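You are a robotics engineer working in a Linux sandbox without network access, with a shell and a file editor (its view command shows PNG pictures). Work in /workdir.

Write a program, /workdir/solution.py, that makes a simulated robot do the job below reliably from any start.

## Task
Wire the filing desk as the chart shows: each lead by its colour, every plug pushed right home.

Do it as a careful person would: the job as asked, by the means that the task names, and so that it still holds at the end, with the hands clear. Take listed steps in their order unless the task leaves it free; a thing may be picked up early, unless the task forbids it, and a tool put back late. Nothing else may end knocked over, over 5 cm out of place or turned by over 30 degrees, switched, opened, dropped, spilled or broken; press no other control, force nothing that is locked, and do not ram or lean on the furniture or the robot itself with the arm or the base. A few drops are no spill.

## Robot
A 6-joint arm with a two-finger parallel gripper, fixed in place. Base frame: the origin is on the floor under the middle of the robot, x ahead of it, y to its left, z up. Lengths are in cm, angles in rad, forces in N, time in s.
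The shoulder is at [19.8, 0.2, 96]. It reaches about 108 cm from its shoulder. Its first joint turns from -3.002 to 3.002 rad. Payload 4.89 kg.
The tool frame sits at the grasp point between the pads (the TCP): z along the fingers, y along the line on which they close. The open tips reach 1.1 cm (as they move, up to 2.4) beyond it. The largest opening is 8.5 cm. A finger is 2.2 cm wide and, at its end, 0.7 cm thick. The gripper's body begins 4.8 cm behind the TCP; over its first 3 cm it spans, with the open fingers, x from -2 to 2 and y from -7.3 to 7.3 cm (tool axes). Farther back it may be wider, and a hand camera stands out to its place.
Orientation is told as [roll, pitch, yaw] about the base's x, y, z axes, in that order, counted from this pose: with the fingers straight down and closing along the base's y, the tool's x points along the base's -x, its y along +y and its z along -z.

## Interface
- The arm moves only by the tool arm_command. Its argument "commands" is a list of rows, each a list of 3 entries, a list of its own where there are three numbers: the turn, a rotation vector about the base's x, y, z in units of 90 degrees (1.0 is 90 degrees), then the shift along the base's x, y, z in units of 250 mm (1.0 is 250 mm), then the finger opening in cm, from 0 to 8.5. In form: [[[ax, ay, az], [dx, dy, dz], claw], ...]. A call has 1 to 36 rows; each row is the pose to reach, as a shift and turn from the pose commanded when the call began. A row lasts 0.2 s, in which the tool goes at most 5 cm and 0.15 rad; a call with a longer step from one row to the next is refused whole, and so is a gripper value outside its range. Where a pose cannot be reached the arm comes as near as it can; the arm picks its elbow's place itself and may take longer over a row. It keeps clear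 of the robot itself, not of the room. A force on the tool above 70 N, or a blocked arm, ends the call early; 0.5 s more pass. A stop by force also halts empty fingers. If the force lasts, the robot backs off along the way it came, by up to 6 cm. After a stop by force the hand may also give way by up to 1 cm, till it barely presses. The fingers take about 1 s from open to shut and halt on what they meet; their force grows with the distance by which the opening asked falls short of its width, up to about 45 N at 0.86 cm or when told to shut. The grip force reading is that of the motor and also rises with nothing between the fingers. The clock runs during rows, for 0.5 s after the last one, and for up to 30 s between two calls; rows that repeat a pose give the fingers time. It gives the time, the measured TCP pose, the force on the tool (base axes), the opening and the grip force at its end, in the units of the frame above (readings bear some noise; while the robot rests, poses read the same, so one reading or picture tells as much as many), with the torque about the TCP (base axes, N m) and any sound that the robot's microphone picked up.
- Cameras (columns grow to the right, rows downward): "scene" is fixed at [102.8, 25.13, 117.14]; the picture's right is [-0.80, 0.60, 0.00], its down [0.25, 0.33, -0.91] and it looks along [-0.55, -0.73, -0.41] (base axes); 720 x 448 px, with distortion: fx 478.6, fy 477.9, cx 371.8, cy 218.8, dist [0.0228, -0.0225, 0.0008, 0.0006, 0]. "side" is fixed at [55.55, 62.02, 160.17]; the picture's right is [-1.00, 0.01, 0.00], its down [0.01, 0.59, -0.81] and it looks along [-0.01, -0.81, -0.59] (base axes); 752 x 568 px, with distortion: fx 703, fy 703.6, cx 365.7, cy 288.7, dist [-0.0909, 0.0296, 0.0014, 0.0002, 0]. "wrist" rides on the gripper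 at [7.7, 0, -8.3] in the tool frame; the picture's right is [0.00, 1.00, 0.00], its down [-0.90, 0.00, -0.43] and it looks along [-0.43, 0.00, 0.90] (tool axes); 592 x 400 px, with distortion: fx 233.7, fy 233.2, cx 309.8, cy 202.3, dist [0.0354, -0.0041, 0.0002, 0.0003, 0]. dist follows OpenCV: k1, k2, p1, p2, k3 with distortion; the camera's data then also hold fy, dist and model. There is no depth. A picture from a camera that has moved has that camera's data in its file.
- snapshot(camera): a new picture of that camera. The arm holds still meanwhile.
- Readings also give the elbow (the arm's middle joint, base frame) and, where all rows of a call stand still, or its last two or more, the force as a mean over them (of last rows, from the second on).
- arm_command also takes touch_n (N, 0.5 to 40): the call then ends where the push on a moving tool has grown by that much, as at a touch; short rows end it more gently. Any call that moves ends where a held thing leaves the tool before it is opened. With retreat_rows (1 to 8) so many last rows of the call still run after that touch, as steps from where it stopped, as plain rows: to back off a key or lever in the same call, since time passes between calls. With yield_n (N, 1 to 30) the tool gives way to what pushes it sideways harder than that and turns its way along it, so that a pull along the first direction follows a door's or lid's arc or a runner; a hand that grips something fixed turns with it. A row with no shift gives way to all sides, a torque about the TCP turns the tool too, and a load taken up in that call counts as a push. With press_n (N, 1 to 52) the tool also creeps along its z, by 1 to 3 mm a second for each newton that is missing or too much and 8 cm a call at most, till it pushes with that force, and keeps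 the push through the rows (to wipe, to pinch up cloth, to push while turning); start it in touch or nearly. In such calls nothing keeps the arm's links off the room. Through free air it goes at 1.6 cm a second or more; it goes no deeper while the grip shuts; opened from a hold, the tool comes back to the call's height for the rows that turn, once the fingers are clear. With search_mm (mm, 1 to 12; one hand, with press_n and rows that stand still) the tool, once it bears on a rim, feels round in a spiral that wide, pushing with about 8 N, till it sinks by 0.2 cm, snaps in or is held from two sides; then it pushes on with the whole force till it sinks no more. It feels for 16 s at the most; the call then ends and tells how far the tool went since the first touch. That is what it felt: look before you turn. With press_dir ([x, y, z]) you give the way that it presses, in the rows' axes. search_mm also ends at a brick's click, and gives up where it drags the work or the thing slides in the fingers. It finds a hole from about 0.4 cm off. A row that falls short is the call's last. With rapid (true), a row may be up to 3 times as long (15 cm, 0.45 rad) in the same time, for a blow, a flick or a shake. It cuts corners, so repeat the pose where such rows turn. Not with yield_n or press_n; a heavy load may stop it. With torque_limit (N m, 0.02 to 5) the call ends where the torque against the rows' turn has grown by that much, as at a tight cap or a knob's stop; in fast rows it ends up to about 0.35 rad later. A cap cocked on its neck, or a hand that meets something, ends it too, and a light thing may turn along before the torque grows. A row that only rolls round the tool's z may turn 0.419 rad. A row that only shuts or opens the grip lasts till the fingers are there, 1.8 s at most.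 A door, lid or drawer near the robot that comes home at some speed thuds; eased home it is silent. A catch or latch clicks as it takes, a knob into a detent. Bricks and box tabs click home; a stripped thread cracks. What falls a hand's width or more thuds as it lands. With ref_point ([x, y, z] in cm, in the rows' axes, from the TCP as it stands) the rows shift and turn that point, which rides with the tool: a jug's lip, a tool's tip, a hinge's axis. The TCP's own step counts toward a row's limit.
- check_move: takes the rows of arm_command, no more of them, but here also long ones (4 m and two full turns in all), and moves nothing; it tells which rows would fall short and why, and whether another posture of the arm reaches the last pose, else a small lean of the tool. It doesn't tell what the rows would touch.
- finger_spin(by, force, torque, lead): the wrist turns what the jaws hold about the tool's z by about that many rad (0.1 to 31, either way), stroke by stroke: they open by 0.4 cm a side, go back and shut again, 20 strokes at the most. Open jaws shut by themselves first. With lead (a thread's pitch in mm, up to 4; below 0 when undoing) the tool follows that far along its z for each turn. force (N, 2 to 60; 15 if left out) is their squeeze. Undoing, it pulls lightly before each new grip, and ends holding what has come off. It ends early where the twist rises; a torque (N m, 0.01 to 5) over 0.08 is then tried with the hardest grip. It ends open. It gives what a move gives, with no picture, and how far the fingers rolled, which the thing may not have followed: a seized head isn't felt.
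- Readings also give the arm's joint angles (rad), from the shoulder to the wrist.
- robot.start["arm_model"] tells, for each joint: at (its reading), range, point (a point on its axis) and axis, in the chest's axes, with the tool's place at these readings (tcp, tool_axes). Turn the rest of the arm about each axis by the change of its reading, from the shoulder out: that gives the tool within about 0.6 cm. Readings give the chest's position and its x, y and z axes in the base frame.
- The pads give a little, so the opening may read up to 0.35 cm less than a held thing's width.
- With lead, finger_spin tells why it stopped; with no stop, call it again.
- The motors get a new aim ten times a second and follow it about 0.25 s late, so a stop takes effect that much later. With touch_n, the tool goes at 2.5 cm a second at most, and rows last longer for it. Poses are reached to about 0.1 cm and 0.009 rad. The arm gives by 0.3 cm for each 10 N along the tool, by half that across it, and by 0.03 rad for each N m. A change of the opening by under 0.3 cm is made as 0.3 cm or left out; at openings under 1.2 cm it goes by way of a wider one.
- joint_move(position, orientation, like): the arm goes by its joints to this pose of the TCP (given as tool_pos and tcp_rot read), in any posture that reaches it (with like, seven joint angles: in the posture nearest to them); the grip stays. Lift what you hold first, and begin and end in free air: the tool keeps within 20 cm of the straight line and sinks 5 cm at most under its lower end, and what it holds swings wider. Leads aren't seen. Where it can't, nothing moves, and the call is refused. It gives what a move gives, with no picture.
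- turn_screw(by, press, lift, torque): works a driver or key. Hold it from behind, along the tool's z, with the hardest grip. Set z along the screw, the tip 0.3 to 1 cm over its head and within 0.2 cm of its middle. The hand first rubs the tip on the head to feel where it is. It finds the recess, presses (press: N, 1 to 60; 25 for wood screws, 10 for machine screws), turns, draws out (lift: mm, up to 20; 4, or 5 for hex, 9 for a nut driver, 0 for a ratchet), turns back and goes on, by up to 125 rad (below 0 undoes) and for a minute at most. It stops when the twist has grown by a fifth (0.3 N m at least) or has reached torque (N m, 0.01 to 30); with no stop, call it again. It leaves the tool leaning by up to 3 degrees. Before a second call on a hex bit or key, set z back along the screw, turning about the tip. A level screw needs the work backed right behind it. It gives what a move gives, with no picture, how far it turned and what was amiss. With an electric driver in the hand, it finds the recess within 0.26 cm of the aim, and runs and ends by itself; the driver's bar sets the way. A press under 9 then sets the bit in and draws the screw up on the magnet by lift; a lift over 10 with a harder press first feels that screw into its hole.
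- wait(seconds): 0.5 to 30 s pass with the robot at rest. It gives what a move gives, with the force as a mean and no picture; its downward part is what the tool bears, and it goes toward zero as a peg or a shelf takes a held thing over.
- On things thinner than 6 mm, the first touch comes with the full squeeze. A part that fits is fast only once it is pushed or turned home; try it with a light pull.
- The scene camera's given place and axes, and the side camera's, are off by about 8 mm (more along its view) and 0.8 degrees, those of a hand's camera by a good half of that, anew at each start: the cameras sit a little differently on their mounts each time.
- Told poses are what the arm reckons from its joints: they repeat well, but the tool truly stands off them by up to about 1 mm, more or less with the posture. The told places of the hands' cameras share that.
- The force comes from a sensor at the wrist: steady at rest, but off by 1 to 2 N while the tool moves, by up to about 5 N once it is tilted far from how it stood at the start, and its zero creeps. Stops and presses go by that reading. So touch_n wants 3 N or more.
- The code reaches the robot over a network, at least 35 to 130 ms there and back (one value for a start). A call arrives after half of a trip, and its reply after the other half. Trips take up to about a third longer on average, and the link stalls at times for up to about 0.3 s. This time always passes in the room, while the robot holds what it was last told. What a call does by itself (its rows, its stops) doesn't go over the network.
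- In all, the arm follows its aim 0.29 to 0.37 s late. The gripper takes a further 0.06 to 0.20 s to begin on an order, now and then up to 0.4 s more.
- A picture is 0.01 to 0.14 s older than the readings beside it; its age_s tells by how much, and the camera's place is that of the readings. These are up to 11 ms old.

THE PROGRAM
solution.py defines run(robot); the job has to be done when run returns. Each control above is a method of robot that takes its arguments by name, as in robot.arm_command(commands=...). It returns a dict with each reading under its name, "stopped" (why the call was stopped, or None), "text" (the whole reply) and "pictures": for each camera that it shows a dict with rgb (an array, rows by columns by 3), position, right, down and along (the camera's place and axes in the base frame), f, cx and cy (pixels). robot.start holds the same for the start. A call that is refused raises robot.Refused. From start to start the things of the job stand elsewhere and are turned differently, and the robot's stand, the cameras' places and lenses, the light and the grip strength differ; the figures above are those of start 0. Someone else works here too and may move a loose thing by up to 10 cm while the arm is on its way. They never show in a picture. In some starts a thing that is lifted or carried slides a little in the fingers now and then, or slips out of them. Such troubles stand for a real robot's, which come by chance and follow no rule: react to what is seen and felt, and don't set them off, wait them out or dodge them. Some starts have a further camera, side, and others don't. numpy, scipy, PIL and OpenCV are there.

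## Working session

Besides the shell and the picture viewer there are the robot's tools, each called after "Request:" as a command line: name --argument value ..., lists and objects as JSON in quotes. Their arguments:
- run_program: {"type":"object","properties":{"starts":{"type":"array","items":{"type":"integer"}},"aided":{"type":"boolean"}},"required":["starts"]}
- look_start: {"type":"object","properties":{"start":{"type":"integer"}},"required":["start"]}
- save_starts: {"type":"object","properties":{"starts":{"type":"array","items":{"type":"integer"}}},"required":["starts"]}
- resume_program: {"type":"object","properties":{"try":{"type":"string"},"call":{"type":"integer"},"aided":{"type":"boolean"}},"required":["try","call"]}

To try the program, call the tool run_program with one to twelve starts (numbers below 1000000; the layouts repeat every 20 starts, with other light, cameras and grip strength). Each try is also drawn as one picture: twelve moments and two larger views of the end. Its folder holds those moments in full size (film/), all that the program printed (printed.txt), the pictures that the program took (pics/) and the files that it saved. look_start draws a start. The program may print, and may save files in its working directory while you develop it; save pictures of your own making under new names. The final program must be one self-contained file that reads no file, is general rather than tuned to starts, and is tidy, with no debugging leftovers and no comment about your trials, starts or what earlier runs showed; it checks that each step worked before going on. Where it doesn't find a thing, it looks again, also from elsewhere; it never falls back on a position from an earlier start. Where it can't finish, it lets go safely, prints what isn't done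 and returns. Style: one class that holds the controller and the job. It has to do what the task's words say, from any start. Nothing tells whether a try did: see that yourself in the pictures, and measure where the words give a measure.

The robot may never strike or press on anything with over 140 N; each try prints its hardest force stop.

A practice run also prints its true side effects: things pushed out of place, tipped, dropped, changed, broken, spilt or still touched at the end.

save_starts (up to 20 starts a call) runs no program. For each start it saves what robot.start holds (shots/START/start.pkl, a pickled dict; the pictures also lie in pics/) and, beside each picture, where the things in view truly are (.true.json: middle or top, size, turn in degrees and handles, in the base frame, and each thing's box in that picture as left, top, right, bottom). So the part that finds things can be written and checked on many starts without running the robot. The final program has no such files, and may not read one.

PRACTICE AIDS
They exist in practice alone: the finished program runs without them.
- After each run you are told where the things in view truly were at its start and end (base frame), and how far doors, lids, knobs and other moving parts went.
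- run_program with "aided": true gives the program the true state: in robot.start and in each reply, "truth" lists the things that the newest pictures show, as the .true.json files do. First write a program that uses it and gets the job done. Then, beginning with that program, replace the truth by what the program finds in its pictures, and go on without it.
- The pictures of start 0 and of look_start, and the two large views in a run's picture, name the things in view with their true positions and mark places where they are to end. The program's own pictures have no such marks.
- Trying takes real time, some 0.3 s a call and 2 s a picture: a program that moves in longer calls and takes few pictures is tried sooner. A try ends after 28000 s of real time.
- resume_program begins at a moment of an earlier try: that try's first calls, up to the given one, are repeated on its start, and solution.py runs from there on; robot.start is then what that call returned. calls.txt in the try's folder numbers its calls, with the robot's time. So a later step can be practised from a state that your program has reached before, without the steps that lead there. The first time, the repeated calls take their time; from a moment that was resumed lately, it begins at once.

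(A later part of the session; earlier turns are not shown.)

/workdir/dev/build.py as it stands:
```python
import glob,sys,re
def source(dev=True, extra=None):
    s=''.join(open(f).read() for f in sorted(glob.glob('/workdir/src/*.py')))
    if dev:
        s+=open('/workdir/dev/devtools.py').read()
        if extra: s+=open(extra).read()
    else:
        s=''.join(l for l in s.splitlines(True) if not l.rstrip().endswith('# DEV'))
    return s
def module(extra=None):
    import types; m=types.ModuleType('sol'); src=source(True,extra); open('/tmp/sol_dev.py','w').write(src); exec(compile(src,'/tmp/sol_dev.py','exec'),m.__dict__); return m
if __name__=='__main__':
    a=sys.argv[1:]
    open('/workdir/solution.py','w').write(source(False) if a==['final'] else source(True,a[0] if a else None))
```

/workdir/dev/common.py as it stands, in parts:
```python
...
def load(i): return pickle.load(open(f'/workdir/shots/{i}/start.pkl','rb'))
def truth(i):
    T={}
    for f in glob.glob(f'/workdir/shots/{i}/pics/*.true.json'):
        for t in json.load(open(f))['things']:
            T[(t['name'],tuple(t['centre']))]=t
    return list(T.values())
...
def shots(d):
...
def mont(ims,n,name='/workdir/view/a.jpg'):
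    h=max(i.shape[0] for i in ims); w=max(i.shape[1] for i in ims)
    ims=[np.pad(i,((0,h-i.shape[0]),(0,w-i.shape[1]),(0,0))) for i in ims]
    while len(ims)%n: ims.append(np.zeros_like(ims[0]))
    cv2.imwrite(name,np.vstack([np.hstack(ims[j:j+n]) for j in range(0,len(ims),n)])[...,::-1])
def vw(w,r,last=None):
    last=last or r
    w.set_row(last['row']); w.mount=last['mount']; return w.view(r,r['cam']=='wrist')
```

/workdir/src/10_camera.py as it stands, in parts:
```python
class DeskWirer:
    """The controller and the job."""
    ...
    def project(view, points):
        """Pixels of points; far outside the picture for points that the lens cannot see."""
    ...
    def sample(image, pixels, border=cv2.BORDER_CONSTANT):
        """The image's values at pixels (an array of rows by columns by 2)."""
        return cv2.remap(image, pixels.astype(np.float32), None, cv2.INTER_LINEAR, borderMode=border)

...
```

Request:
run_program --starts '[15,16,17,18,19]'

```text
start 15: the program ran to its end; ended at 48 s after 54 calls; force stops 0; side effects: none; picture: runs/011_start15/film.png
truly, at the start (base frame, cm): green lead middle [15.3, 65.4, 72.7]; green plug middle [18.6, 74.5, 73.0], turned -40.0 degrees; green plug middle [23.6, 70.3, 73.0], turned -40.0 degrees; purple lead middle [10.0, 82.9, 72.8]; purple plug middle [12.7, 91.7, 73.0], turned -33.0 degrees; purple plug middle [16.9, 89.0, 73.0], turned -33.0 degrees; white lead middle [24.5, 65.2, 72.8]; white plug middle [29.8, 72.9, 73.0], turned -52.0 degrees; white plug middle [33.2, 68.6, 73.0], turned -52.0 degrees; yellow lead middle [57.4, 31.7, 72.7]; yellow plug middle [57.6, 45.9, 73.1], turned -40.0 degrees; yellow plug middle [71.4, 34.3, 73.1], turned -40.0 degrees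; red lead middle [39.9, 50.4, 72.8]; red plug middle [47.5, 55.8, 73.1], turned -71.0 degrees; red plug middle [49.1, 50.8, 73.1], turned -71.0 degrees; black lead middle [31.8, 50.9, 72.9]
truly, at the end (base frame, cm): green lead middle [15.3, 65.4, 72.7]; green plug middle [18.6, 74.5, 73.0], turned -40.0 degrees; green plug middle [23.6, 70.3, 73.0], turned -40.0 degrees; purple lead middle [10.0, 82.9, 72.8]; purple plug middle [12.7, 91.7, 73.0], turned -33.0 degrees; purple plug middle [16.9, 89.0, 73.0], turned -33.0 degrees; white lead middle [24.5, 65.2, 72.8]; white plug middle [29.8, 72.9, 73.0], turned -52.0 degrees; white plug middle [33.2, 68.6, 73.0], turned -52.0 degrees; yellow lead middle [57.4, 31.7, 72.7]; yellow plug middle [57.6, 45.9, 73.1], turned -40.0 degrees; yellow plug middle [71.4, 34.3, 73.1], turned -40.0 degrees; red lead middle [39.9, 50.4, 72.8]; red plug middle [47.5, 55.8, 73.1], turned -71.0 degrees; red plug middle [49.1, 50.8, 73.1], turned -71.0 degrees; black lead middle [31.8, 50.9, 72.9]

start 16: the program ran to its end; ended at 48 s after 54 calls; force stops 0; side effects: none; picture: runs/011_start16/film.png
truly, at the start (base frame, cm): green lead middle [65.8, 39.1, 72.8]; green plug middle [75.8, 39.7, 73.0], turned -111.0 degrees; green plug middle [73.4, 33.6, 73.0], turned -111.0 degrees; purple lead middle [59.6, 45.5, 72.8]; purple plug middle [68.4, 48.0, 73.0], turned -91.0 degrees; purple plug middle [68.4, 43.0, 73.0], turned -91.0 degrees; white lead middle [64.3, 26.7, 72.8]; white plug middle [73.3, 29.5, 73.0], turned -90.0 degrees; white plug middle [73.3, 24.0, 73.0], turned -90.0 degrees; yellow lead middle [60.4, -7.2, 72.7]; yellow plug middle [74.0, -3.2, 73.1], turned -113.0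 degrees; yellow plug middle [67.1, -19.8, 73.1], turned -112.0 degrees; red lead middle [64.3, 4.8, 72.8]; red plug middle [73.5, 6.1, 73.1], turned -98.0 degrees; red plug middle [72.8, 1.0, 73.1], turned -98.0 degrees; black lead middle [65.6, 17.2, 72.8]
truly, at the end (base frame, cm): green lead middle [65.8, 39.1, 72.8]; green plug middle [75.8, 39.7, 73.0], turned -111.0 degrees; green plug middle [73.4, 33.6, 73.0], turned -111.0 degrees; purple lead middle [59.6, 45.5, 72.8]; purple plug middle [68.4, 48.0, 73.0], turned -91.0 degrees; purple plug middle [68.4, 43.0, 73.0], turned -91.0 degrees; white lead middle [64.3, 26.7, 72.8]; white plug middle [73.3, 29.5, 73.0], turned -90.0 degrees; white plug middle [73.3, 24.0, 73.0], turned -90.0 degrees; yellow lead middle [60.4, -7.2, 72.7]; yellow plug middle [74.0, -3.2, 73.1], turned -113.0 degrees; yellow plug middle [67.1, -19.8, 73.1], turned -112.0 degrees; red lead middle [64.3, 4.8, 72.8]; red plug middle [73.5, 6.1, 73.1], turned -98.0 degrees; red plug middle [72.8, 1.0, 73.1], turned -98.0 degrees; black lead middle [65.6, 17.2, 72.8]

start 17: the program ran to its end; ended at 45 s after 54 calls; force stops 0; side effects: none; picture: runs/011_start17/film.png
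truly, at the start (base frame, cm): green lead middle [31.5, 60.6, 72.8]; green plug middle [33.4, 70.1, 73.0], turned -31.0 degrees; green plug middle [39.0, 66.8, 73.0], turned -31.0 degrees; purple lead middle [19.7, 64.4, 72.8]; purple plug middle [21.6, 73.4, 73.0], turned -28.0 degrees; purple plug middle [26.0, 71.0, 73.0], turned -28.0 degrees; white lead middle [39.5, 53.2, 72.8]; white plug middle [45.1, 60.8, 73.0], turned -54.0 degrees; white plug middle [48.4, 56.4, 73.0], turned -54.0 degrees; yellow lead middle [54.9, 34.7, 72.7]; yellow plug middle [56.8, 48.8, 73.1], turned -47.0 degrees; yellow plug middle [69.2, 35.7, 73.1], turned -46.0 degrees; red lead middle [50.8, 30.9, 73.1]; red plug middle [52.7, 39.6, 73.2], turned -33.0 degrees; red plug middle [58.1, 37.3, 73.1], turned -35.0 degrees; black lead middle [51.2, 40.0, 72.9]
truly, at the end (base frame, cm): green lead middle [31.5, 60.6, 72.8]; green plug middle [33.4, 70.1, 73.0], turned -31.0 degrees; green plug middle [39.0, 66.8, 73.0], turned -31.0 degrees; purple lead middle [19.7, 64.4, 72.8]; purple plug middle [21.6, 73.4, 73.0], turned -28.0 degrees; purple plug middle [26.0, 71.0, 73.0], turned -28.0 degrees; white lead middle [39.5, 53.2, 72.8]; white plug middle [45.1, 60.8, 73.0], turned -54.0 degrees; white plug middle [48.4, 56.4, 73.0], turned -54.0 degrees; yellow lead middle [54.9, 34.7, 72.7]; yellow plug middle [56.8, 48.8, 73.1], turned -47.0 degrees; yellow plug middle [69.2, 35.7, 73.1], turned -46.0 degrees; red lead middle [50.8, 30.9, 73.1]; red plug middle [52.7, 39.6, 73.2], turned -33.0 degrees; red plug middle [58.1, 37.3, 73.1], turned -35.0 degrees; black lead middle [51.2, 40.0, 72.9]

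start 18: the program ran to its end; ended at 47 s after 54 calls; force stops 0; side effects: none; picture: runs/011_start18/film.png
truly, at the start (base frame, cm): green lead middle [18.4, 62.9, 72.8]; green plug middle [25.6, 69.4, 73.0], turned -67.0 degrees; green plug middle [28.2, 63.5, 73.0], turned -67.0 degrees; purple lead middle [15.4, 69.7, 72.8]; purple plug middle [19.9, 77.7, 73.0], turned -45.0 degrees; purple plug middle [23.4, 74.2, 73.0], turned -45.0 degrees; white lead middle [27.2, 52.1, 72.8]; white plug middle [33.4, 59.2, 73.0], turned -58.0 degrees; white plug middle [36.3, 54.5, 73.0], turned -58.0 degrees; yellow lead middle [57.1, 18.8, 72.7]; yellow plug middle [54.4, 32.8, 73.1], turned -28.0 degrees; yellow plug middle [70.3, 24.3, 73.1], turned -28.0 degrees; red lead middle [46.5, 35.6, 72.8]; red plug middle [50.7, 43.8, 73.1], turned -43.0 degrees; red plug middle [54.5, 40.2, 73.1], turned -43.0 degrees; black lead middle [37.5, 46.1, 72.8]
truly, at the end (base frame, cm): green lead middle [18.4, 62.9, 72.8]; green plug middle [25.6, 69.4, 73.0], turned -67.0 degrees; green plug middle [28.2, 63.5, 73.0], turned -67.0 degrees; purple lead middle [15.4, 69.7, 72.8]; purple plug middle [19.9, 77.7, 73.0], turned -45.0 degrees; purple plug middle [23.4, 74.2, 73.0], turned -45.0 degrees; white lead middle [27.2, 52.1, 72.8]; white plug middle [33.4, 59.2, 73.0], turned -58.0 degrees; white plug middle [36.3, 54.5, 73.0], turned -58.0 degrees; yellow lead middle [57.1, 18.8, 72.7]; yellow plug middle [54.4, 32.8, 73.1], turned -28.0 degrees; yellow plug middle [70.3, 24.3, 73.1], turned -28.0 degrees; red lead middle [46.5, 35.6, 72.8]; red plug middle [50.7, 43.8, 73.1], turned -43.0 degrees; red plug middle [54.5, 40.2, 73.1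], turned -43.0 degrees; black lead middle [37.5, 46.1, 72.8]

start 19: the program ran to its end; ended at 50 s after 54 calls; force stops 0; side effects: none; picture: runs/011_start19/film.png
truly, at the start (base frame, cm): green lead middle [62.4, -19.7, 72.8]; green plug middle [70.2, -25.5, 73.0], turned -147.0 degrees; green plug middle [64.8, -29.1, 73.0], turned -147.0 degrees; purple lead middle [59.0, -12.6, 72.9]; purple plug middle [68.1, -12.2, 73.0], turned -104.0 degrees; purple plug middle [67.1, -17.2, 73.1], turned -104.0 degrees; white lead middle [54.3, -34.7, 72.8]; white plug middle [62.6, -38.3, 73.0], turned -125.0 degrees; white plug middle [59.4, -42.8, 73.0], turned -125.0 degrees; yellow lead middle [16.9, -58.2, 72.7]; yellow plug middle [30.5, -54.1, 73.1], turned -113.0 degrees; yellow plug middle [23.6, -70.8, 73.1], turned -113.0 degrees; red lead middle [32.3, -46.8, 72.8]; red plug middle [41.5, -47.5, 73.1], turned -110.0 degrees; red plug middle [39.7, -52.4, 73.1], turned -110.0 degrees; black lead middle [42.4, -34.5, 72.8]
truly, at the end (base frame, cm): green lead middle [62.4, -19.7, 72.8]; green plug middle [70.2, -25.5, 73.0], turned -147.0 degrees; green plug middle [64.8, -29.1, 73.0], turned -147.0 degrees; purple lead middle [59.0, -12.6, 72.9]; purple plug middle [68.1, -12.2, 73.0], turned -104.0 degrees; purple plug middle [67.1, -17.2, 73.1], turned -104.0 degrees; white lead middle [54.3, -34.7, 72.8]; white plug middle [62.6, -38.3, 73.0], turned -125.0 degrees; white plug middle [59.4, -42.8, 73.0], turned -125.0 degrees; yellow lead middle [16.9, -58.2, 72.7]; yellow plug middle [30.5, -54.1, 73.1], turned -113.0 degrees; yellow plug middle [23.6, -70.8, 73.1], turned -113.0 degrees; red lead middle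 [32.3, -46.8, 72.8]; red plug middle [41.5, -47.5, 73.1], turned -110.0 degrees; red plug middle [39.7, -52.4, 73.1], turned -110.0 degrees; black lead middle [42.4, -34.5, 72.8]
```

```bash
cd /workdir; for d in runs/01[01]*; do echo -n "$d "; grep calib $d/log.txt; done
```

```text
runs/010_start10   26.4 c32 calibration 37 0.16 1.01 [ 0.239 -0.071 -0.051  0.002 -0.012  0.007] [27.024 85.269 72.419 -0.784]
runs/010_start11   21.6 c26 calibration 37 0.28 1.0 [ 0.392  0.069 -0.588  0.004 -0.008 -0.008] [34.16  78.203 72.547 -0.784]
runs/010_start12   20.7 c26 calibration 33 0.18 1.34 [ 0.158  0.759 -0.357 -0.004 -0.001  0.004] [20.128 85.246 72.527 -0.786]
runs/010_start13   21.6 c26 calibration 36 0.23 1.07 [ 0.04   0.144 -0.403  0.001  0.002 -0.003] [12.973 85.239 72.474 -0.786]
runs/010_start14   21.5 c26 calibration 36 0.09 0.66 [ 0.414  0.129 -0.349  0.004 -0.006 -0.004] [69.453 61.042 72.466 -1.571]
runs/010_start3   21.0 c26 calibration 33 0.26 0.67 [-0.228  0.187  0.34  -0.011 -0.009  0.007] [16.53  81.796 72.511 -0.786]
runs/010_start4   19.8 c26 calibration 33 0.31 2.12 [-0.153  0.228  0.353 -0.003 -0.012 -0.003] [ 85.216 -20.093  72.353  -2.357]
runs/010_start5   20.7 c26 calibration 35 0.12 0.92 [ 0.175  0.005 -0.145 -0.013 -0.002 -0.005] [34.161 85.308 72.505 -0.785]
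runs/010_start6   22.5 c26 calibration 37 0.25 0.63 [ 0.184  0.238  0.31   0.009 -0.006 -0.013] [34.217 85.27  72.497 -0.786]
runs/010_start7   21.1 c26 calibration 24 0.34 0.58 [-0.098  0.574  0.381 -0.002 -0.001  0.004] [34.2   78.18  72.42  -0.785]
runs/010_start8   19.7 c26 calibration 24 0.23 0.58 [ 0.331  0.118 -0.039 -0.006  0.003  0.002] [27.162 78.169 72.511 -0.786]
runs/010_start9   19.7 c26 calibration 38 0.15 0.43 [ 0.165 -0.053 -0.515 -0.002  0.004 -0.005] [27.091 85.298 72.509 -0.785]
runs/011_start15   20.9 c26 calibration 36 0.25 0.48 [-0.215  0.055  0.972 -0.002 -0.001  0.01 ] [23.594 88.806 72.529 -0.785]
runs/011_start16   20.7 c26 calibration 33 0.35 0.87 [ 0.076  0.333 -0.067 -0.001  0.001 -0.006] [79.442 46.066 72.509 -1.571]
runs/011_start17   19.6 c26 calibration 35 0.21 0.46 [ 0.605  0.323 -0.413  0.004 -0.004  0.   ] [34.18  78.162 72.473 -0.785]
runs/011_start18   20.7 c26 calibration 35 0.19 0.63 [ 0.263 -0.179 -1.092  0.002  0.004  0.   ] [27.125 78.215 72.528 -0.785]
runs/011_start19   22.1 c26 calibration 30 0.15 0.87 [-0.334  0.73   0.35  -0.003  0.007  0.001] [ 78.187 -27.056  72.567  -2.356]
```

```bash
cd /workdir
python3 - <<'E'
import sys; sys.path.insert(0,'dev')
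from common import *
import build
M=build.module(); w=M.DeskWirer()
D={i:f'runs/{"008" if i<3 else "010" if i<15 else "011"}_start{i}' for i in range(20)}
ims=[];fr=[]
for i in range(20):
    S=shots(D[i]); r=S[-2]; v=vw(w,r)
    im=r['rgb'][::-1,::-1]
    hsv=cv2.cvtColor(np.ascontiguousarray(im),cv2.COLOR_RGB2HSV)
    m=(hsv[...,0]>122)&(hsv[...,0]<145)&(hsv[...,1]>90); m[280:]=0
    y,x=[int(np.median(a)) for a in np.nonzero(m)]
    ims.append(cv2.resize(np.ascontiguousarray(im[max(y-45,0):y+125,max(x-125,0):x+125]),None,fx=1.55,fy=1.55,interpolation=cv2.INTER_CUBIC))
    X,Z=np.meshgrid(np.arange(-4,77,1/11),np.arange(6.6,3,-1/11))
    P=np.stack([X,0*X,Z],-1); st=[]
    for r in S:
        if r['tag']!='top': continue
        v=vw(w,r); px=w.project(v,P); a=w.sample(v['rgb'],px).astype(np.float32)
        st.append((a,abs(X-v['place'][0])))
    out=np.choose(np.argmin([s[1] for s in st],0)[...,None],[s[0] for s in st]); fr.append(out.astype(np.uint8))
mont(ims,5); mont(fr,2,'view/b.jpg')
E
```

```text
(no output)
```

View /workdir/view/a.jpg

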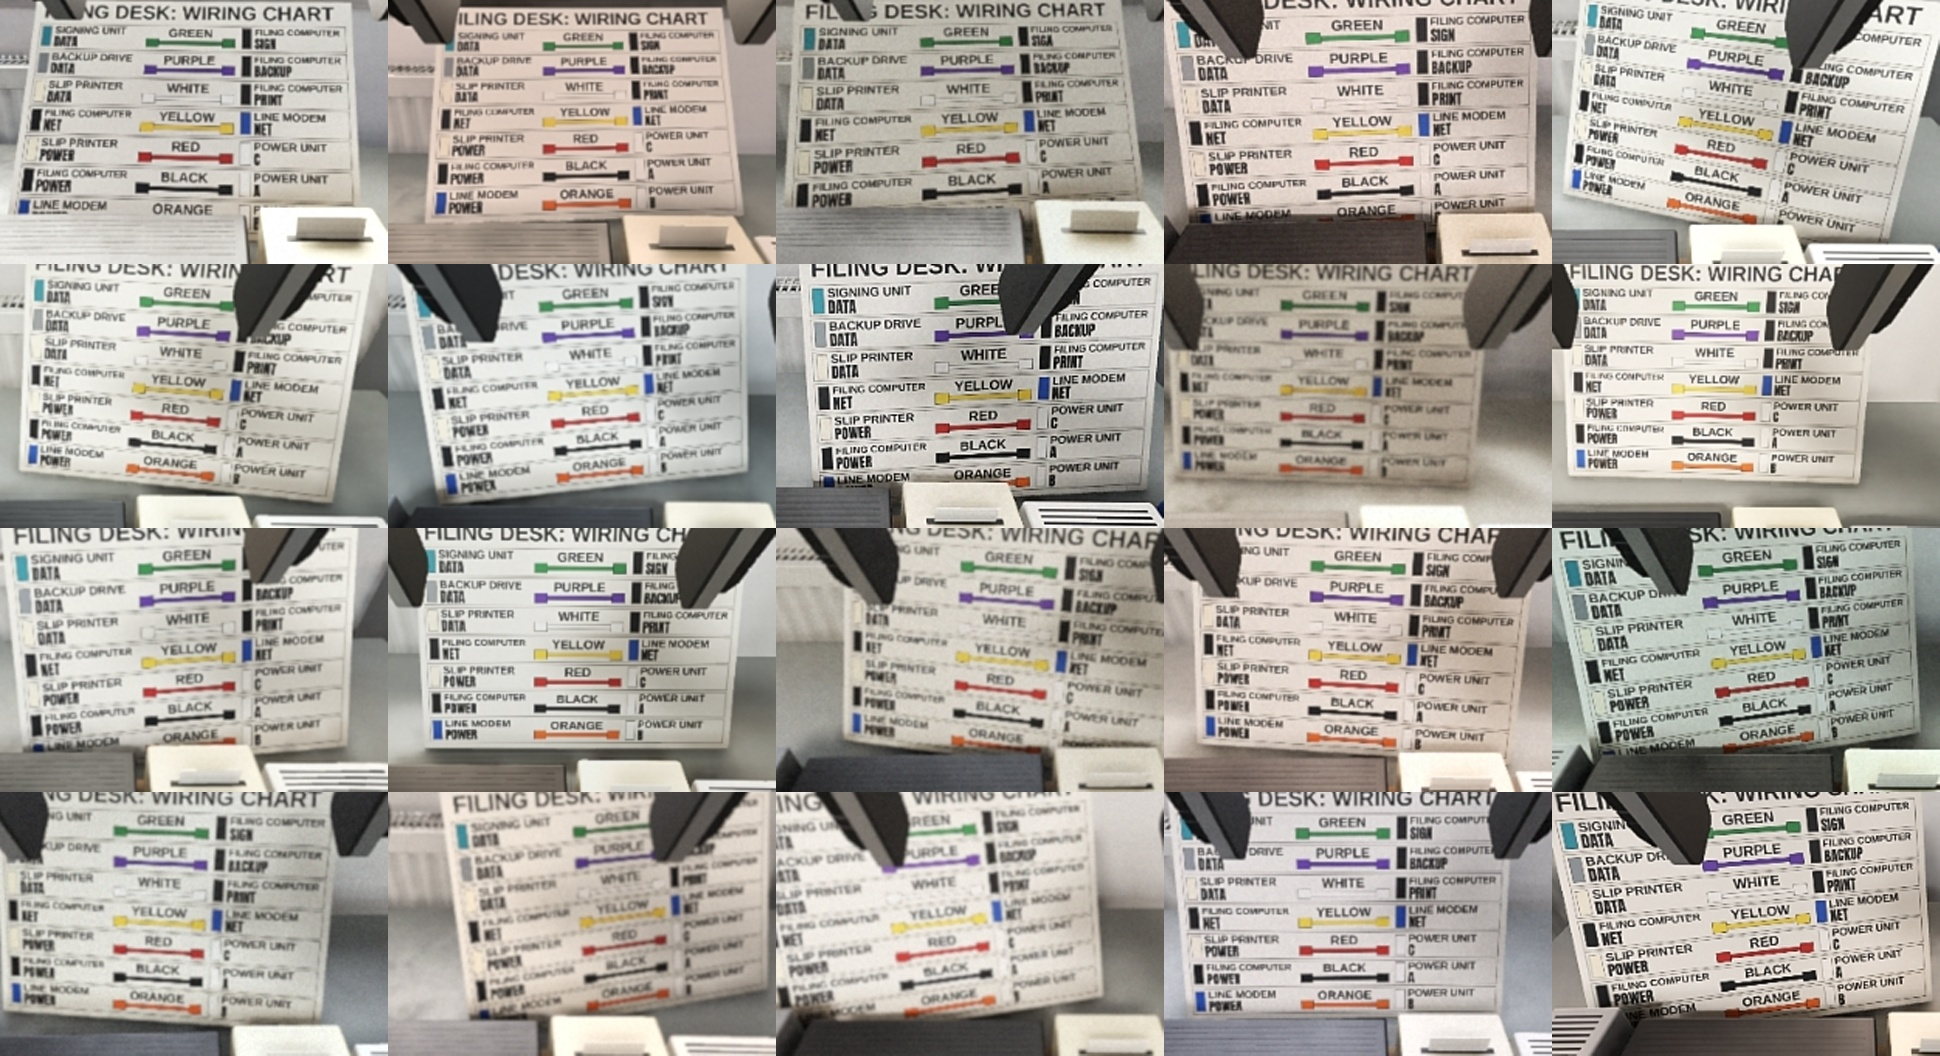

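View /workdir/view/b.jpg

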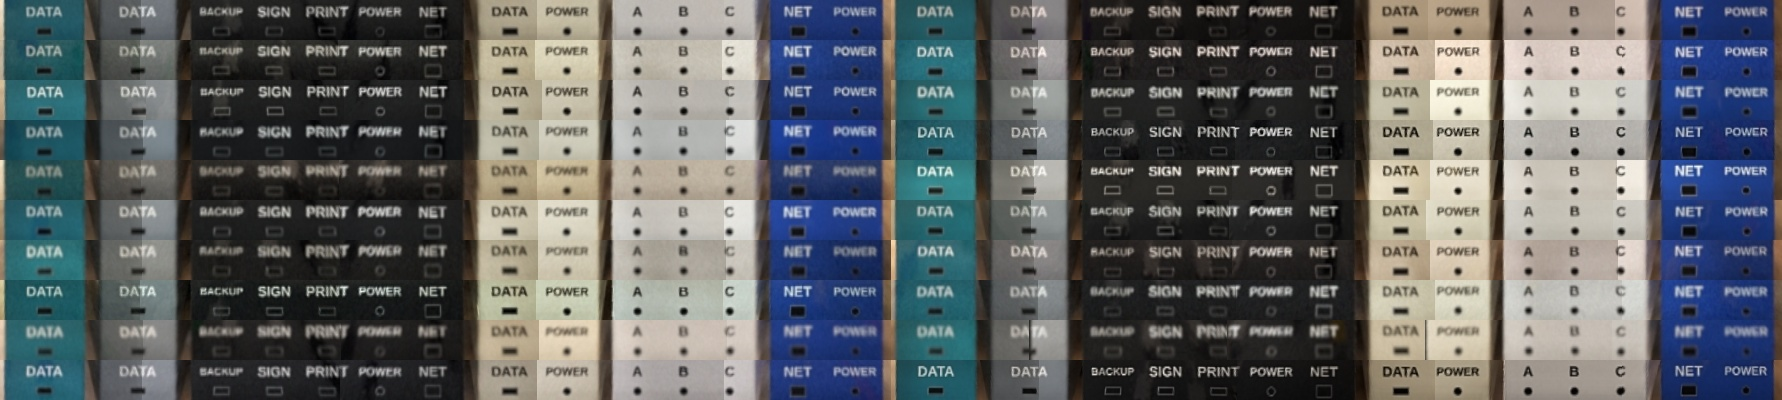

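```bash
cd /workdir; cat >> dev/common.py <<'E'
SURVEY={i:f'/workdir/runs/{"008" if i<3 else "010" if i<15 else "011"}_start{i}' for i in range(20)}
E
python3 - <<'E'
import sys; sys.path.insert(0,'dev')
from common import *
import build
M=build.module(); w=M.DeskWirer()
fr=[]
for i in range(20):
    S=shots(SURVEY[i]); k=6
    X,Y=np.meshgrid(np.arange(-16,94,1/k),np.arange(1,-29,-1/k))
    P=np.stack([X,Y,0*X+0.4],-1); st=[]
    for r in S:
        if r['tag']!='top': continue
        v=vw(w,r); px=w.project(v,P); a=w.sample(v['rgb'],px)
        st.append((a,abs(X-v['place'][0])))
    out=np.choose(np.argmin([s[1] for s in st],0)[...,None],[s[0] for s in st]).astype(np.uint8)
    cv2.putText(out,str(i),(5,170),0,0.7,(255,0,0),2); fr.append(out)
mont(fr,3)
E
```

```text
(no output)
```

View /workdir/view/a.jpg

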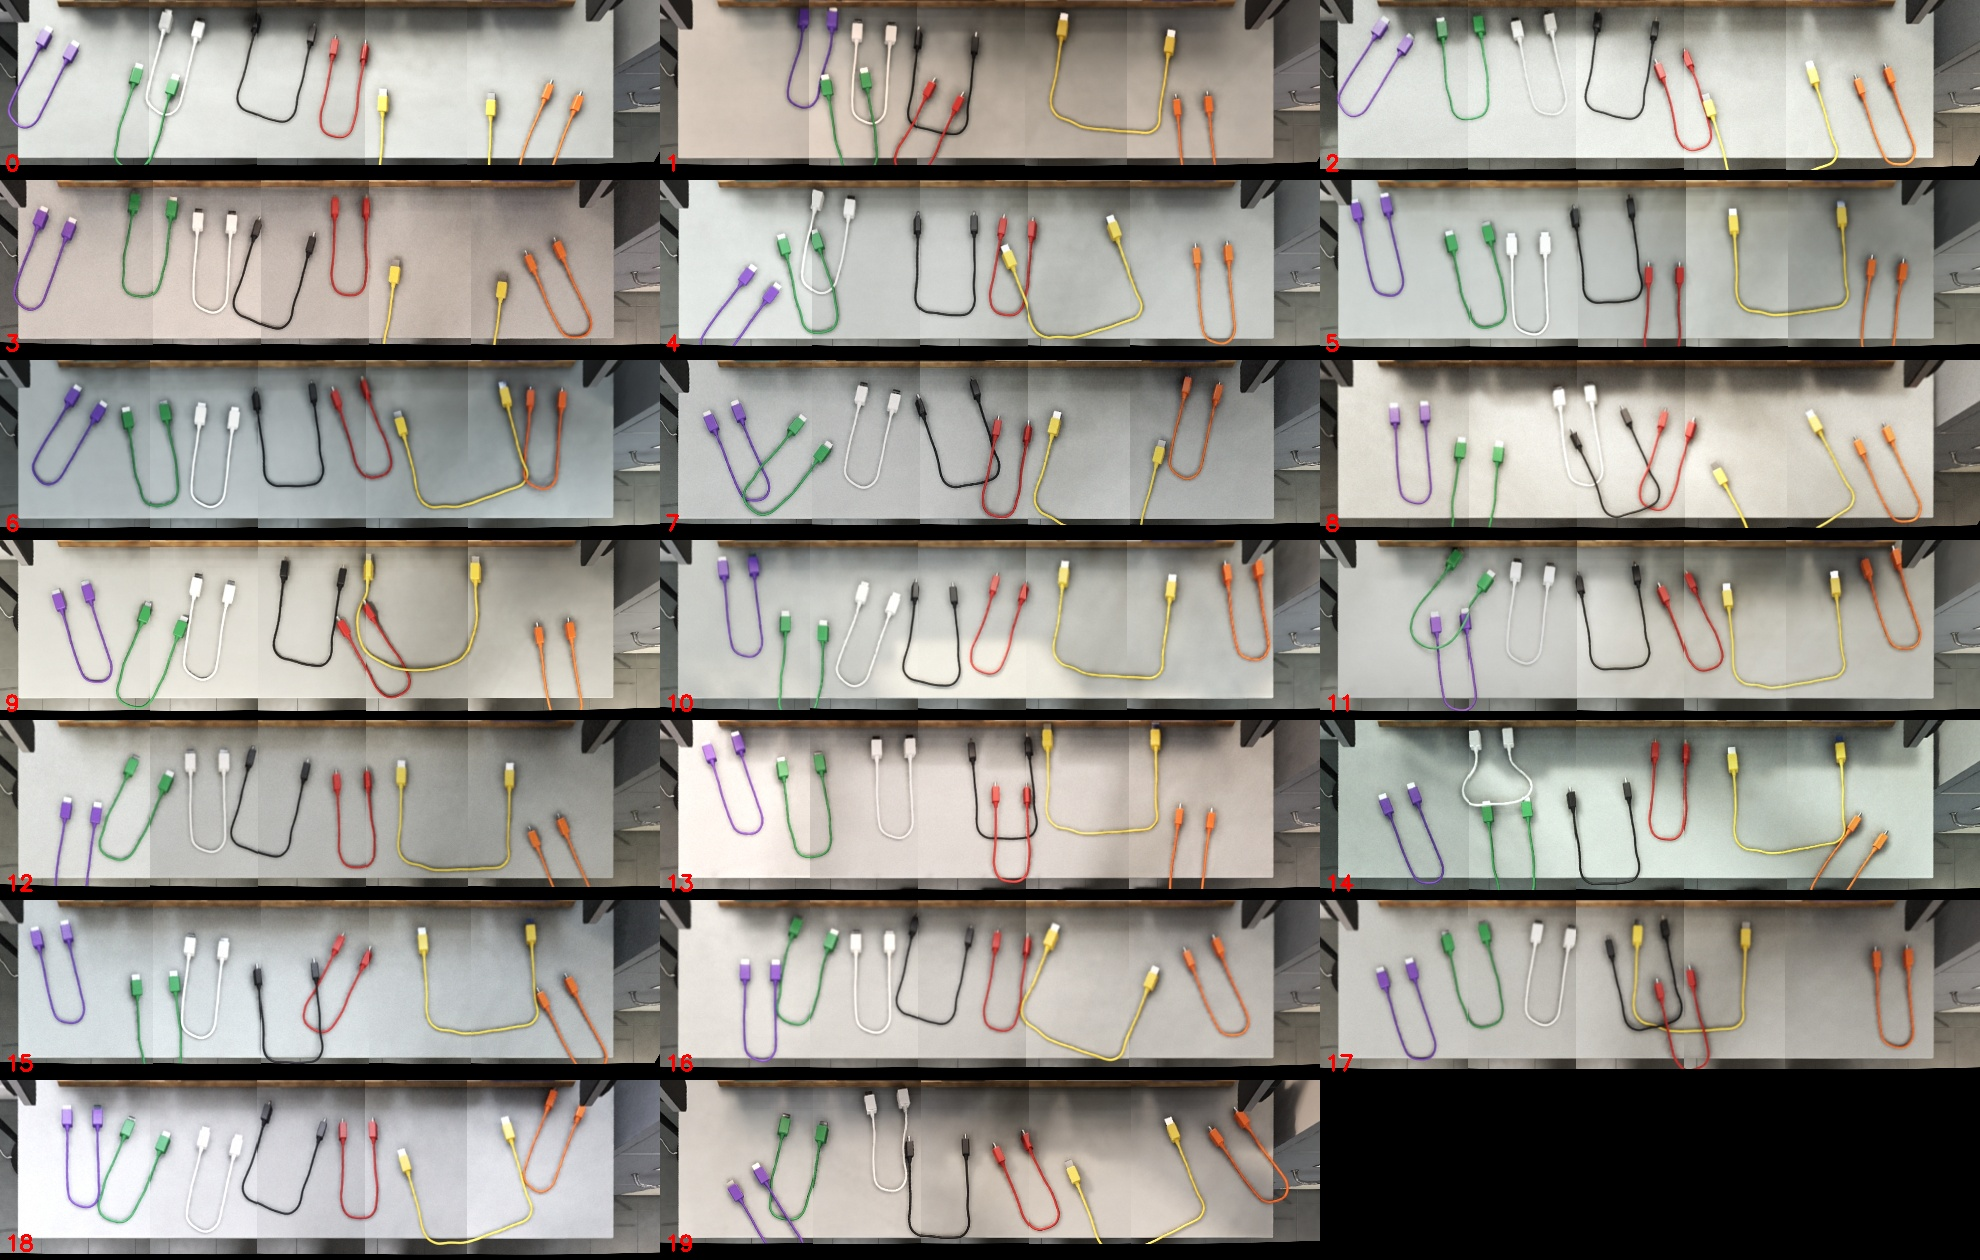

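```bash
cd /workdir && ls . src dev && cat src/00_head.py src/10_camera.py src/20_motion.py
```

```text
.:
dev
pics
runs
shots
solution.py
src
start0
view

dev:
ba1.py
build.py
common.py
devtools.py
head.py
sock.py
x_survey.py
x_t.py

src:
00_head.py
10_camera.py
20_motion.py
30_row.py
"""Wires the filing desk: seven leads, fourteen plugs, each pushed home in its socket.

Places are in cm in the row frame: x along the row of devices (to the right), y into
the sockets, z up. Its origin is on the desk, under the first socket.
"""
import cv2
import numpy as np
from scipy import ndimage
from scipy.optimize import least_squares
from scipy.spatial.transform import Rotation

# name: left edge, right edge, depth, height of the top, colour of the front
DEVICES = {
    "signing unit": (-3.5, 3.5, 8.5, 7.6, (25, 115, 125)),
    "backup drive": (5.1, 11.9, 11.0, 9.6, (105, 108, 110)),
    "filing computer": (13.4, 38.0, 11.0, 7.9, (28, 28, 28)),
    "slip printer": (39.5, 50.3, 11.0, 8.7, (195, 185, 155)),
    "power unit": (51.7, 64.5, 10.0, 7.6, (205, 200, 198)),
    "line modem": (66.0, 76.2, 10.0, 7.6, (25, 52, 140)),
}
BOARD = (-6.1, 79.3, -0.4, 1.5)  # left edge, right edge, front edge, thickness
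SOCKET_Z = 3.8
# name: place along the row, kind
SOCKETS = {
    "signing unit DATA": (0.0, "usb"),
    "backup drive DATA": (8.5, "usb"),
    "filing computer BACKUP": (16.1, "usb"),
    "filing computer SIGN": (20.9, "usb"),
    "filing computer PRINT": (25.7, "usb"),
    "filing computer POWER": (30.5, "barrel"),
    "filing computer NET": (35.3, "net"),
    "slip printer DATA": (42.3, "usb"),
    "slip printer POWER": (47.5, "barrel"),
    "power unit A": (53.9, "barrel"),
    "power unit B": (58.1, "barrel"),
    "power unit C": (62.3, "barrel"),
    "line modem NET": (68.5, "net"),
    "line modem POWER": (73.7, "barrel"),
}
CHART = {
    "green": ("signing unit DATA", "filing computer SIGN"),
    "purple": ("backup drive DATA", "filing computer BACKUP"),
    "white": ("filing computer PRINT", "slip printer DATA"),
    "yellow": ("filing computer NET", "line modem NET"),
    "red": ("slip printer POWER", "power unit C"),
    "black": ("filing computer POWER", "power unit A"),
    "orange": ("power unit B", "line modem POWER"),
}
SOCKET_HALF = {"usb": (0.64, 0.265), "net": (0.63, 0.44), "barrel": (0.31, 0.31)}

FINGERS_DOWN = np.diag([-1.0, 1.0, -1.0])
UP = np.array([0.0, 0.0, 1.0])


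class GiveUp(Exception):
    """The job cannot go on."""


class DeskWirer:
    """The controller and the job."""

    # ---------------------------------------------------------------- cameras

    def view(self, picture, on_wrist=True):
        """A picture with its camera's pose in the row frame, the mount's error taken out."""
        axes = np.array([picture["right"], picture["down"], picture["along"]], float).T
        place = np.array(picture["position"], float)
        if on_wrist:
            place = place + axes @ self.mount[:3]
            axes = axes @ Rotation.from_rotvec(self.mount[3:]).as_matrix()
        return {
            "rgb": picture["rgb"],
            "place": self.row_axes.T @ (place - self.row_origin),
            "axes": self.row_axes.T @ axes,
            "focal": np.array([picture["f"], picture.get("fy", picture["f"])], float),
            "centre": np.array([picture["cx"], picture["cy"]], float),
            "dist": np.array(picture.get("dist", np.zeros(5)), float),
        }

    @staticmethod
    def project(view, points):
        """Pixels of points; far outside the picture for points that the lens cannot see."""
        local = (np.asarray(points, float) - view["place"]) @ view["axes"]
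        depth = np.maximum(local[..., 2], 1e-3)
        x, y = local[..., 0] / depth, local[..., 1] / depth
        k1, k2, p1, p2, k3 = view["dist"]
        r2 = np.minimum(x * x + y * y, 4.0)
        radial = 1 + r2 * (k1 + r2 * (k2 + r2 * k3))
        bent = np.stack([x * radial + 2 * p1 * x * y + p2 * (r2 + 2 * x * x),
                         y * radial + p1 * (r2 + 2 * y * y) + 2 * p2 * x * y], -1)
        return np.clip(bent * view["focal"] + view["centre"], -5000, 5000)

    @staticmethod
    def rays(view, pixels):
        flat = (np.asarray(pixels, float).reshape(-1, 1, 2) - view["centre"]) / view["focal"]
        flat = cv2.undistortPoints(flat, np.eye(3), view["dist"])[:, 0]
        return np.c_[flat, np.ones(len(flat))] @ view["axes"].T

    @staticmethod
    def sample(image, pixels, border=cv2.BORDER_CONSTANT):
        """The image's values at pixels (an array of rows by columns by 2)."""
        return cv2.remap(image, pixels.astype(np.float32), None, cv2.INTER_LINEAR, borderMode=border)

    @staticmethod
    def in_picture(view, pixels, margin=1):
        rows, columns = view["rgb"].shape[:2]
        return ((pixels >= margin) & (pixels <= np.array([columns, rows]) - 1 - margin)).all(-1)

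    @staticmethod
    def box_corners(low, high):
        return np.array([[x, y, z] for x in (low[0], high[0]) for y in (low[1], high[1])
                         for z in (low[2], high[2])], float)

    # ----------------------------------------------------------------- motion

    def connect(self, robot):
        self.robot = robot
        self.reply = robot.start
        self.opening = 8.5
        self.mount = np.zeros(6)
        self.set_row(np.zeros(4))
        self.aim = self.base_pose()

    def base_pose(self):
        turn = Rotation.from_euler("xyz", self.reply["tcp_rot"]).as_matrix()
        return np.array(self.reply["tool_pos"], float), turn @ FINGERS_DOWN

    def pose(self, aimed=False):
        """The tool's place and axes in the row frame, as measured or as last commanded."""
        place, axes = self.aim if aimed else self.base_pose()
        return self.row_axes.T @ (place - self.row_origin), self.row_axes.T @ axes

    def force(self):
        return self.row_axes.T @ np.array(self.reply.get("mean force", self.reply["contact_force"]), float)

    @staticmethod
    def hand(heading=0.0, tilt=0.0, roll=0.0):
        """Tool axes: facing the sockets at heading 0, the fingers leaning forward by tilt."""
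        return Rotation.from_euler("ZYX", [np.pi / 2 + heading, -tilt, roll]).as_matrix() @ FINGERS_DOWN

    def rows_through(self, waypoints, step, turn_step):
        """Poses in the base frame, one for each row, along straight lines through the waypoints."""
        poses = []
        place, axes = self.aim
        for to_place, to_axes in waypoints:
            to_place = self.row_origin + self.row_axes @ np.asarray(to_place, float)
            to_axes = axes if to_axes is None else self.row_axes @ to_axes
            turn = Rotation.from_matrix(to_axes @ axes.T).as_rotvec()
            count = int(np.ceil(max(np.linalg.norm(to_place - place) / step, np.linalg.norm(turn) / turn_step, 1e-3)))
            poses += [(place + share * (to_place - place), Rotation.from_rotvec(share * turn).as_matrix() @ axes)
                      for share in np.arange(1, count + 1) / count]
            place, axes = to_place, to_axes
        return poses

    def as_rows(self, poses):
        place, axes = self.aim
        return [[(Rotation.from_matrix(a @ axes.T).as_rotvec() / (np.pi / 2)).tolist(),
                 ((p - place) / 25).tolist(), float(self.opening)] for p, a in poses]

    def in_reach(self, waypoints):
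        rows = self.as_rows(self.rows_through(waypoints, 12.0, 0.4))
        self._calls = getattr(self, "_calls", 0) + 1  # DEV
        return "fall short" not in self.robot.check_move(commands=rows)["text"]

    def follow(self, waypoints, opening=None, step=4.5, turn_step=0.14, hold=0, **options):
        """Moves through (place, axes) waypoints; tells whether it got there without a stop."""
        self.opening = self.opening if opening is None else opening
        poses = self.rows_through(waypoints, step, turn_step)
        poses += poses[-1:] * hold
        self.heard = ""
        for first in range(0, len(poses), 36):
            part = poses[first:first + 36]
            rows = self.as_rows(part)
            self.reply = self.robot.arm_command(commands=rows, **options)
            self.heard += str(self.reply.get("heard") or "")
            self.aim = part[-1]
            self.trace(rows, options)  # DEV
            reached, turned = self.base_pose()
            if self.reply["stopped"] or np.linalg.norm(reached - self.aim[0]) > 2.5:
                self.aim = (reached, turned)
                return False
        return True

    def move(self, place, axes=None, **options):
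        return self.follow([(place, axes)], **options)

    def snapshot(self, camera="wrist"):
        picture = self.robot.snapshot(camera=camera)["pictures"][camera]
        self.keep(picture, camera)  # DEV
        return picture
```

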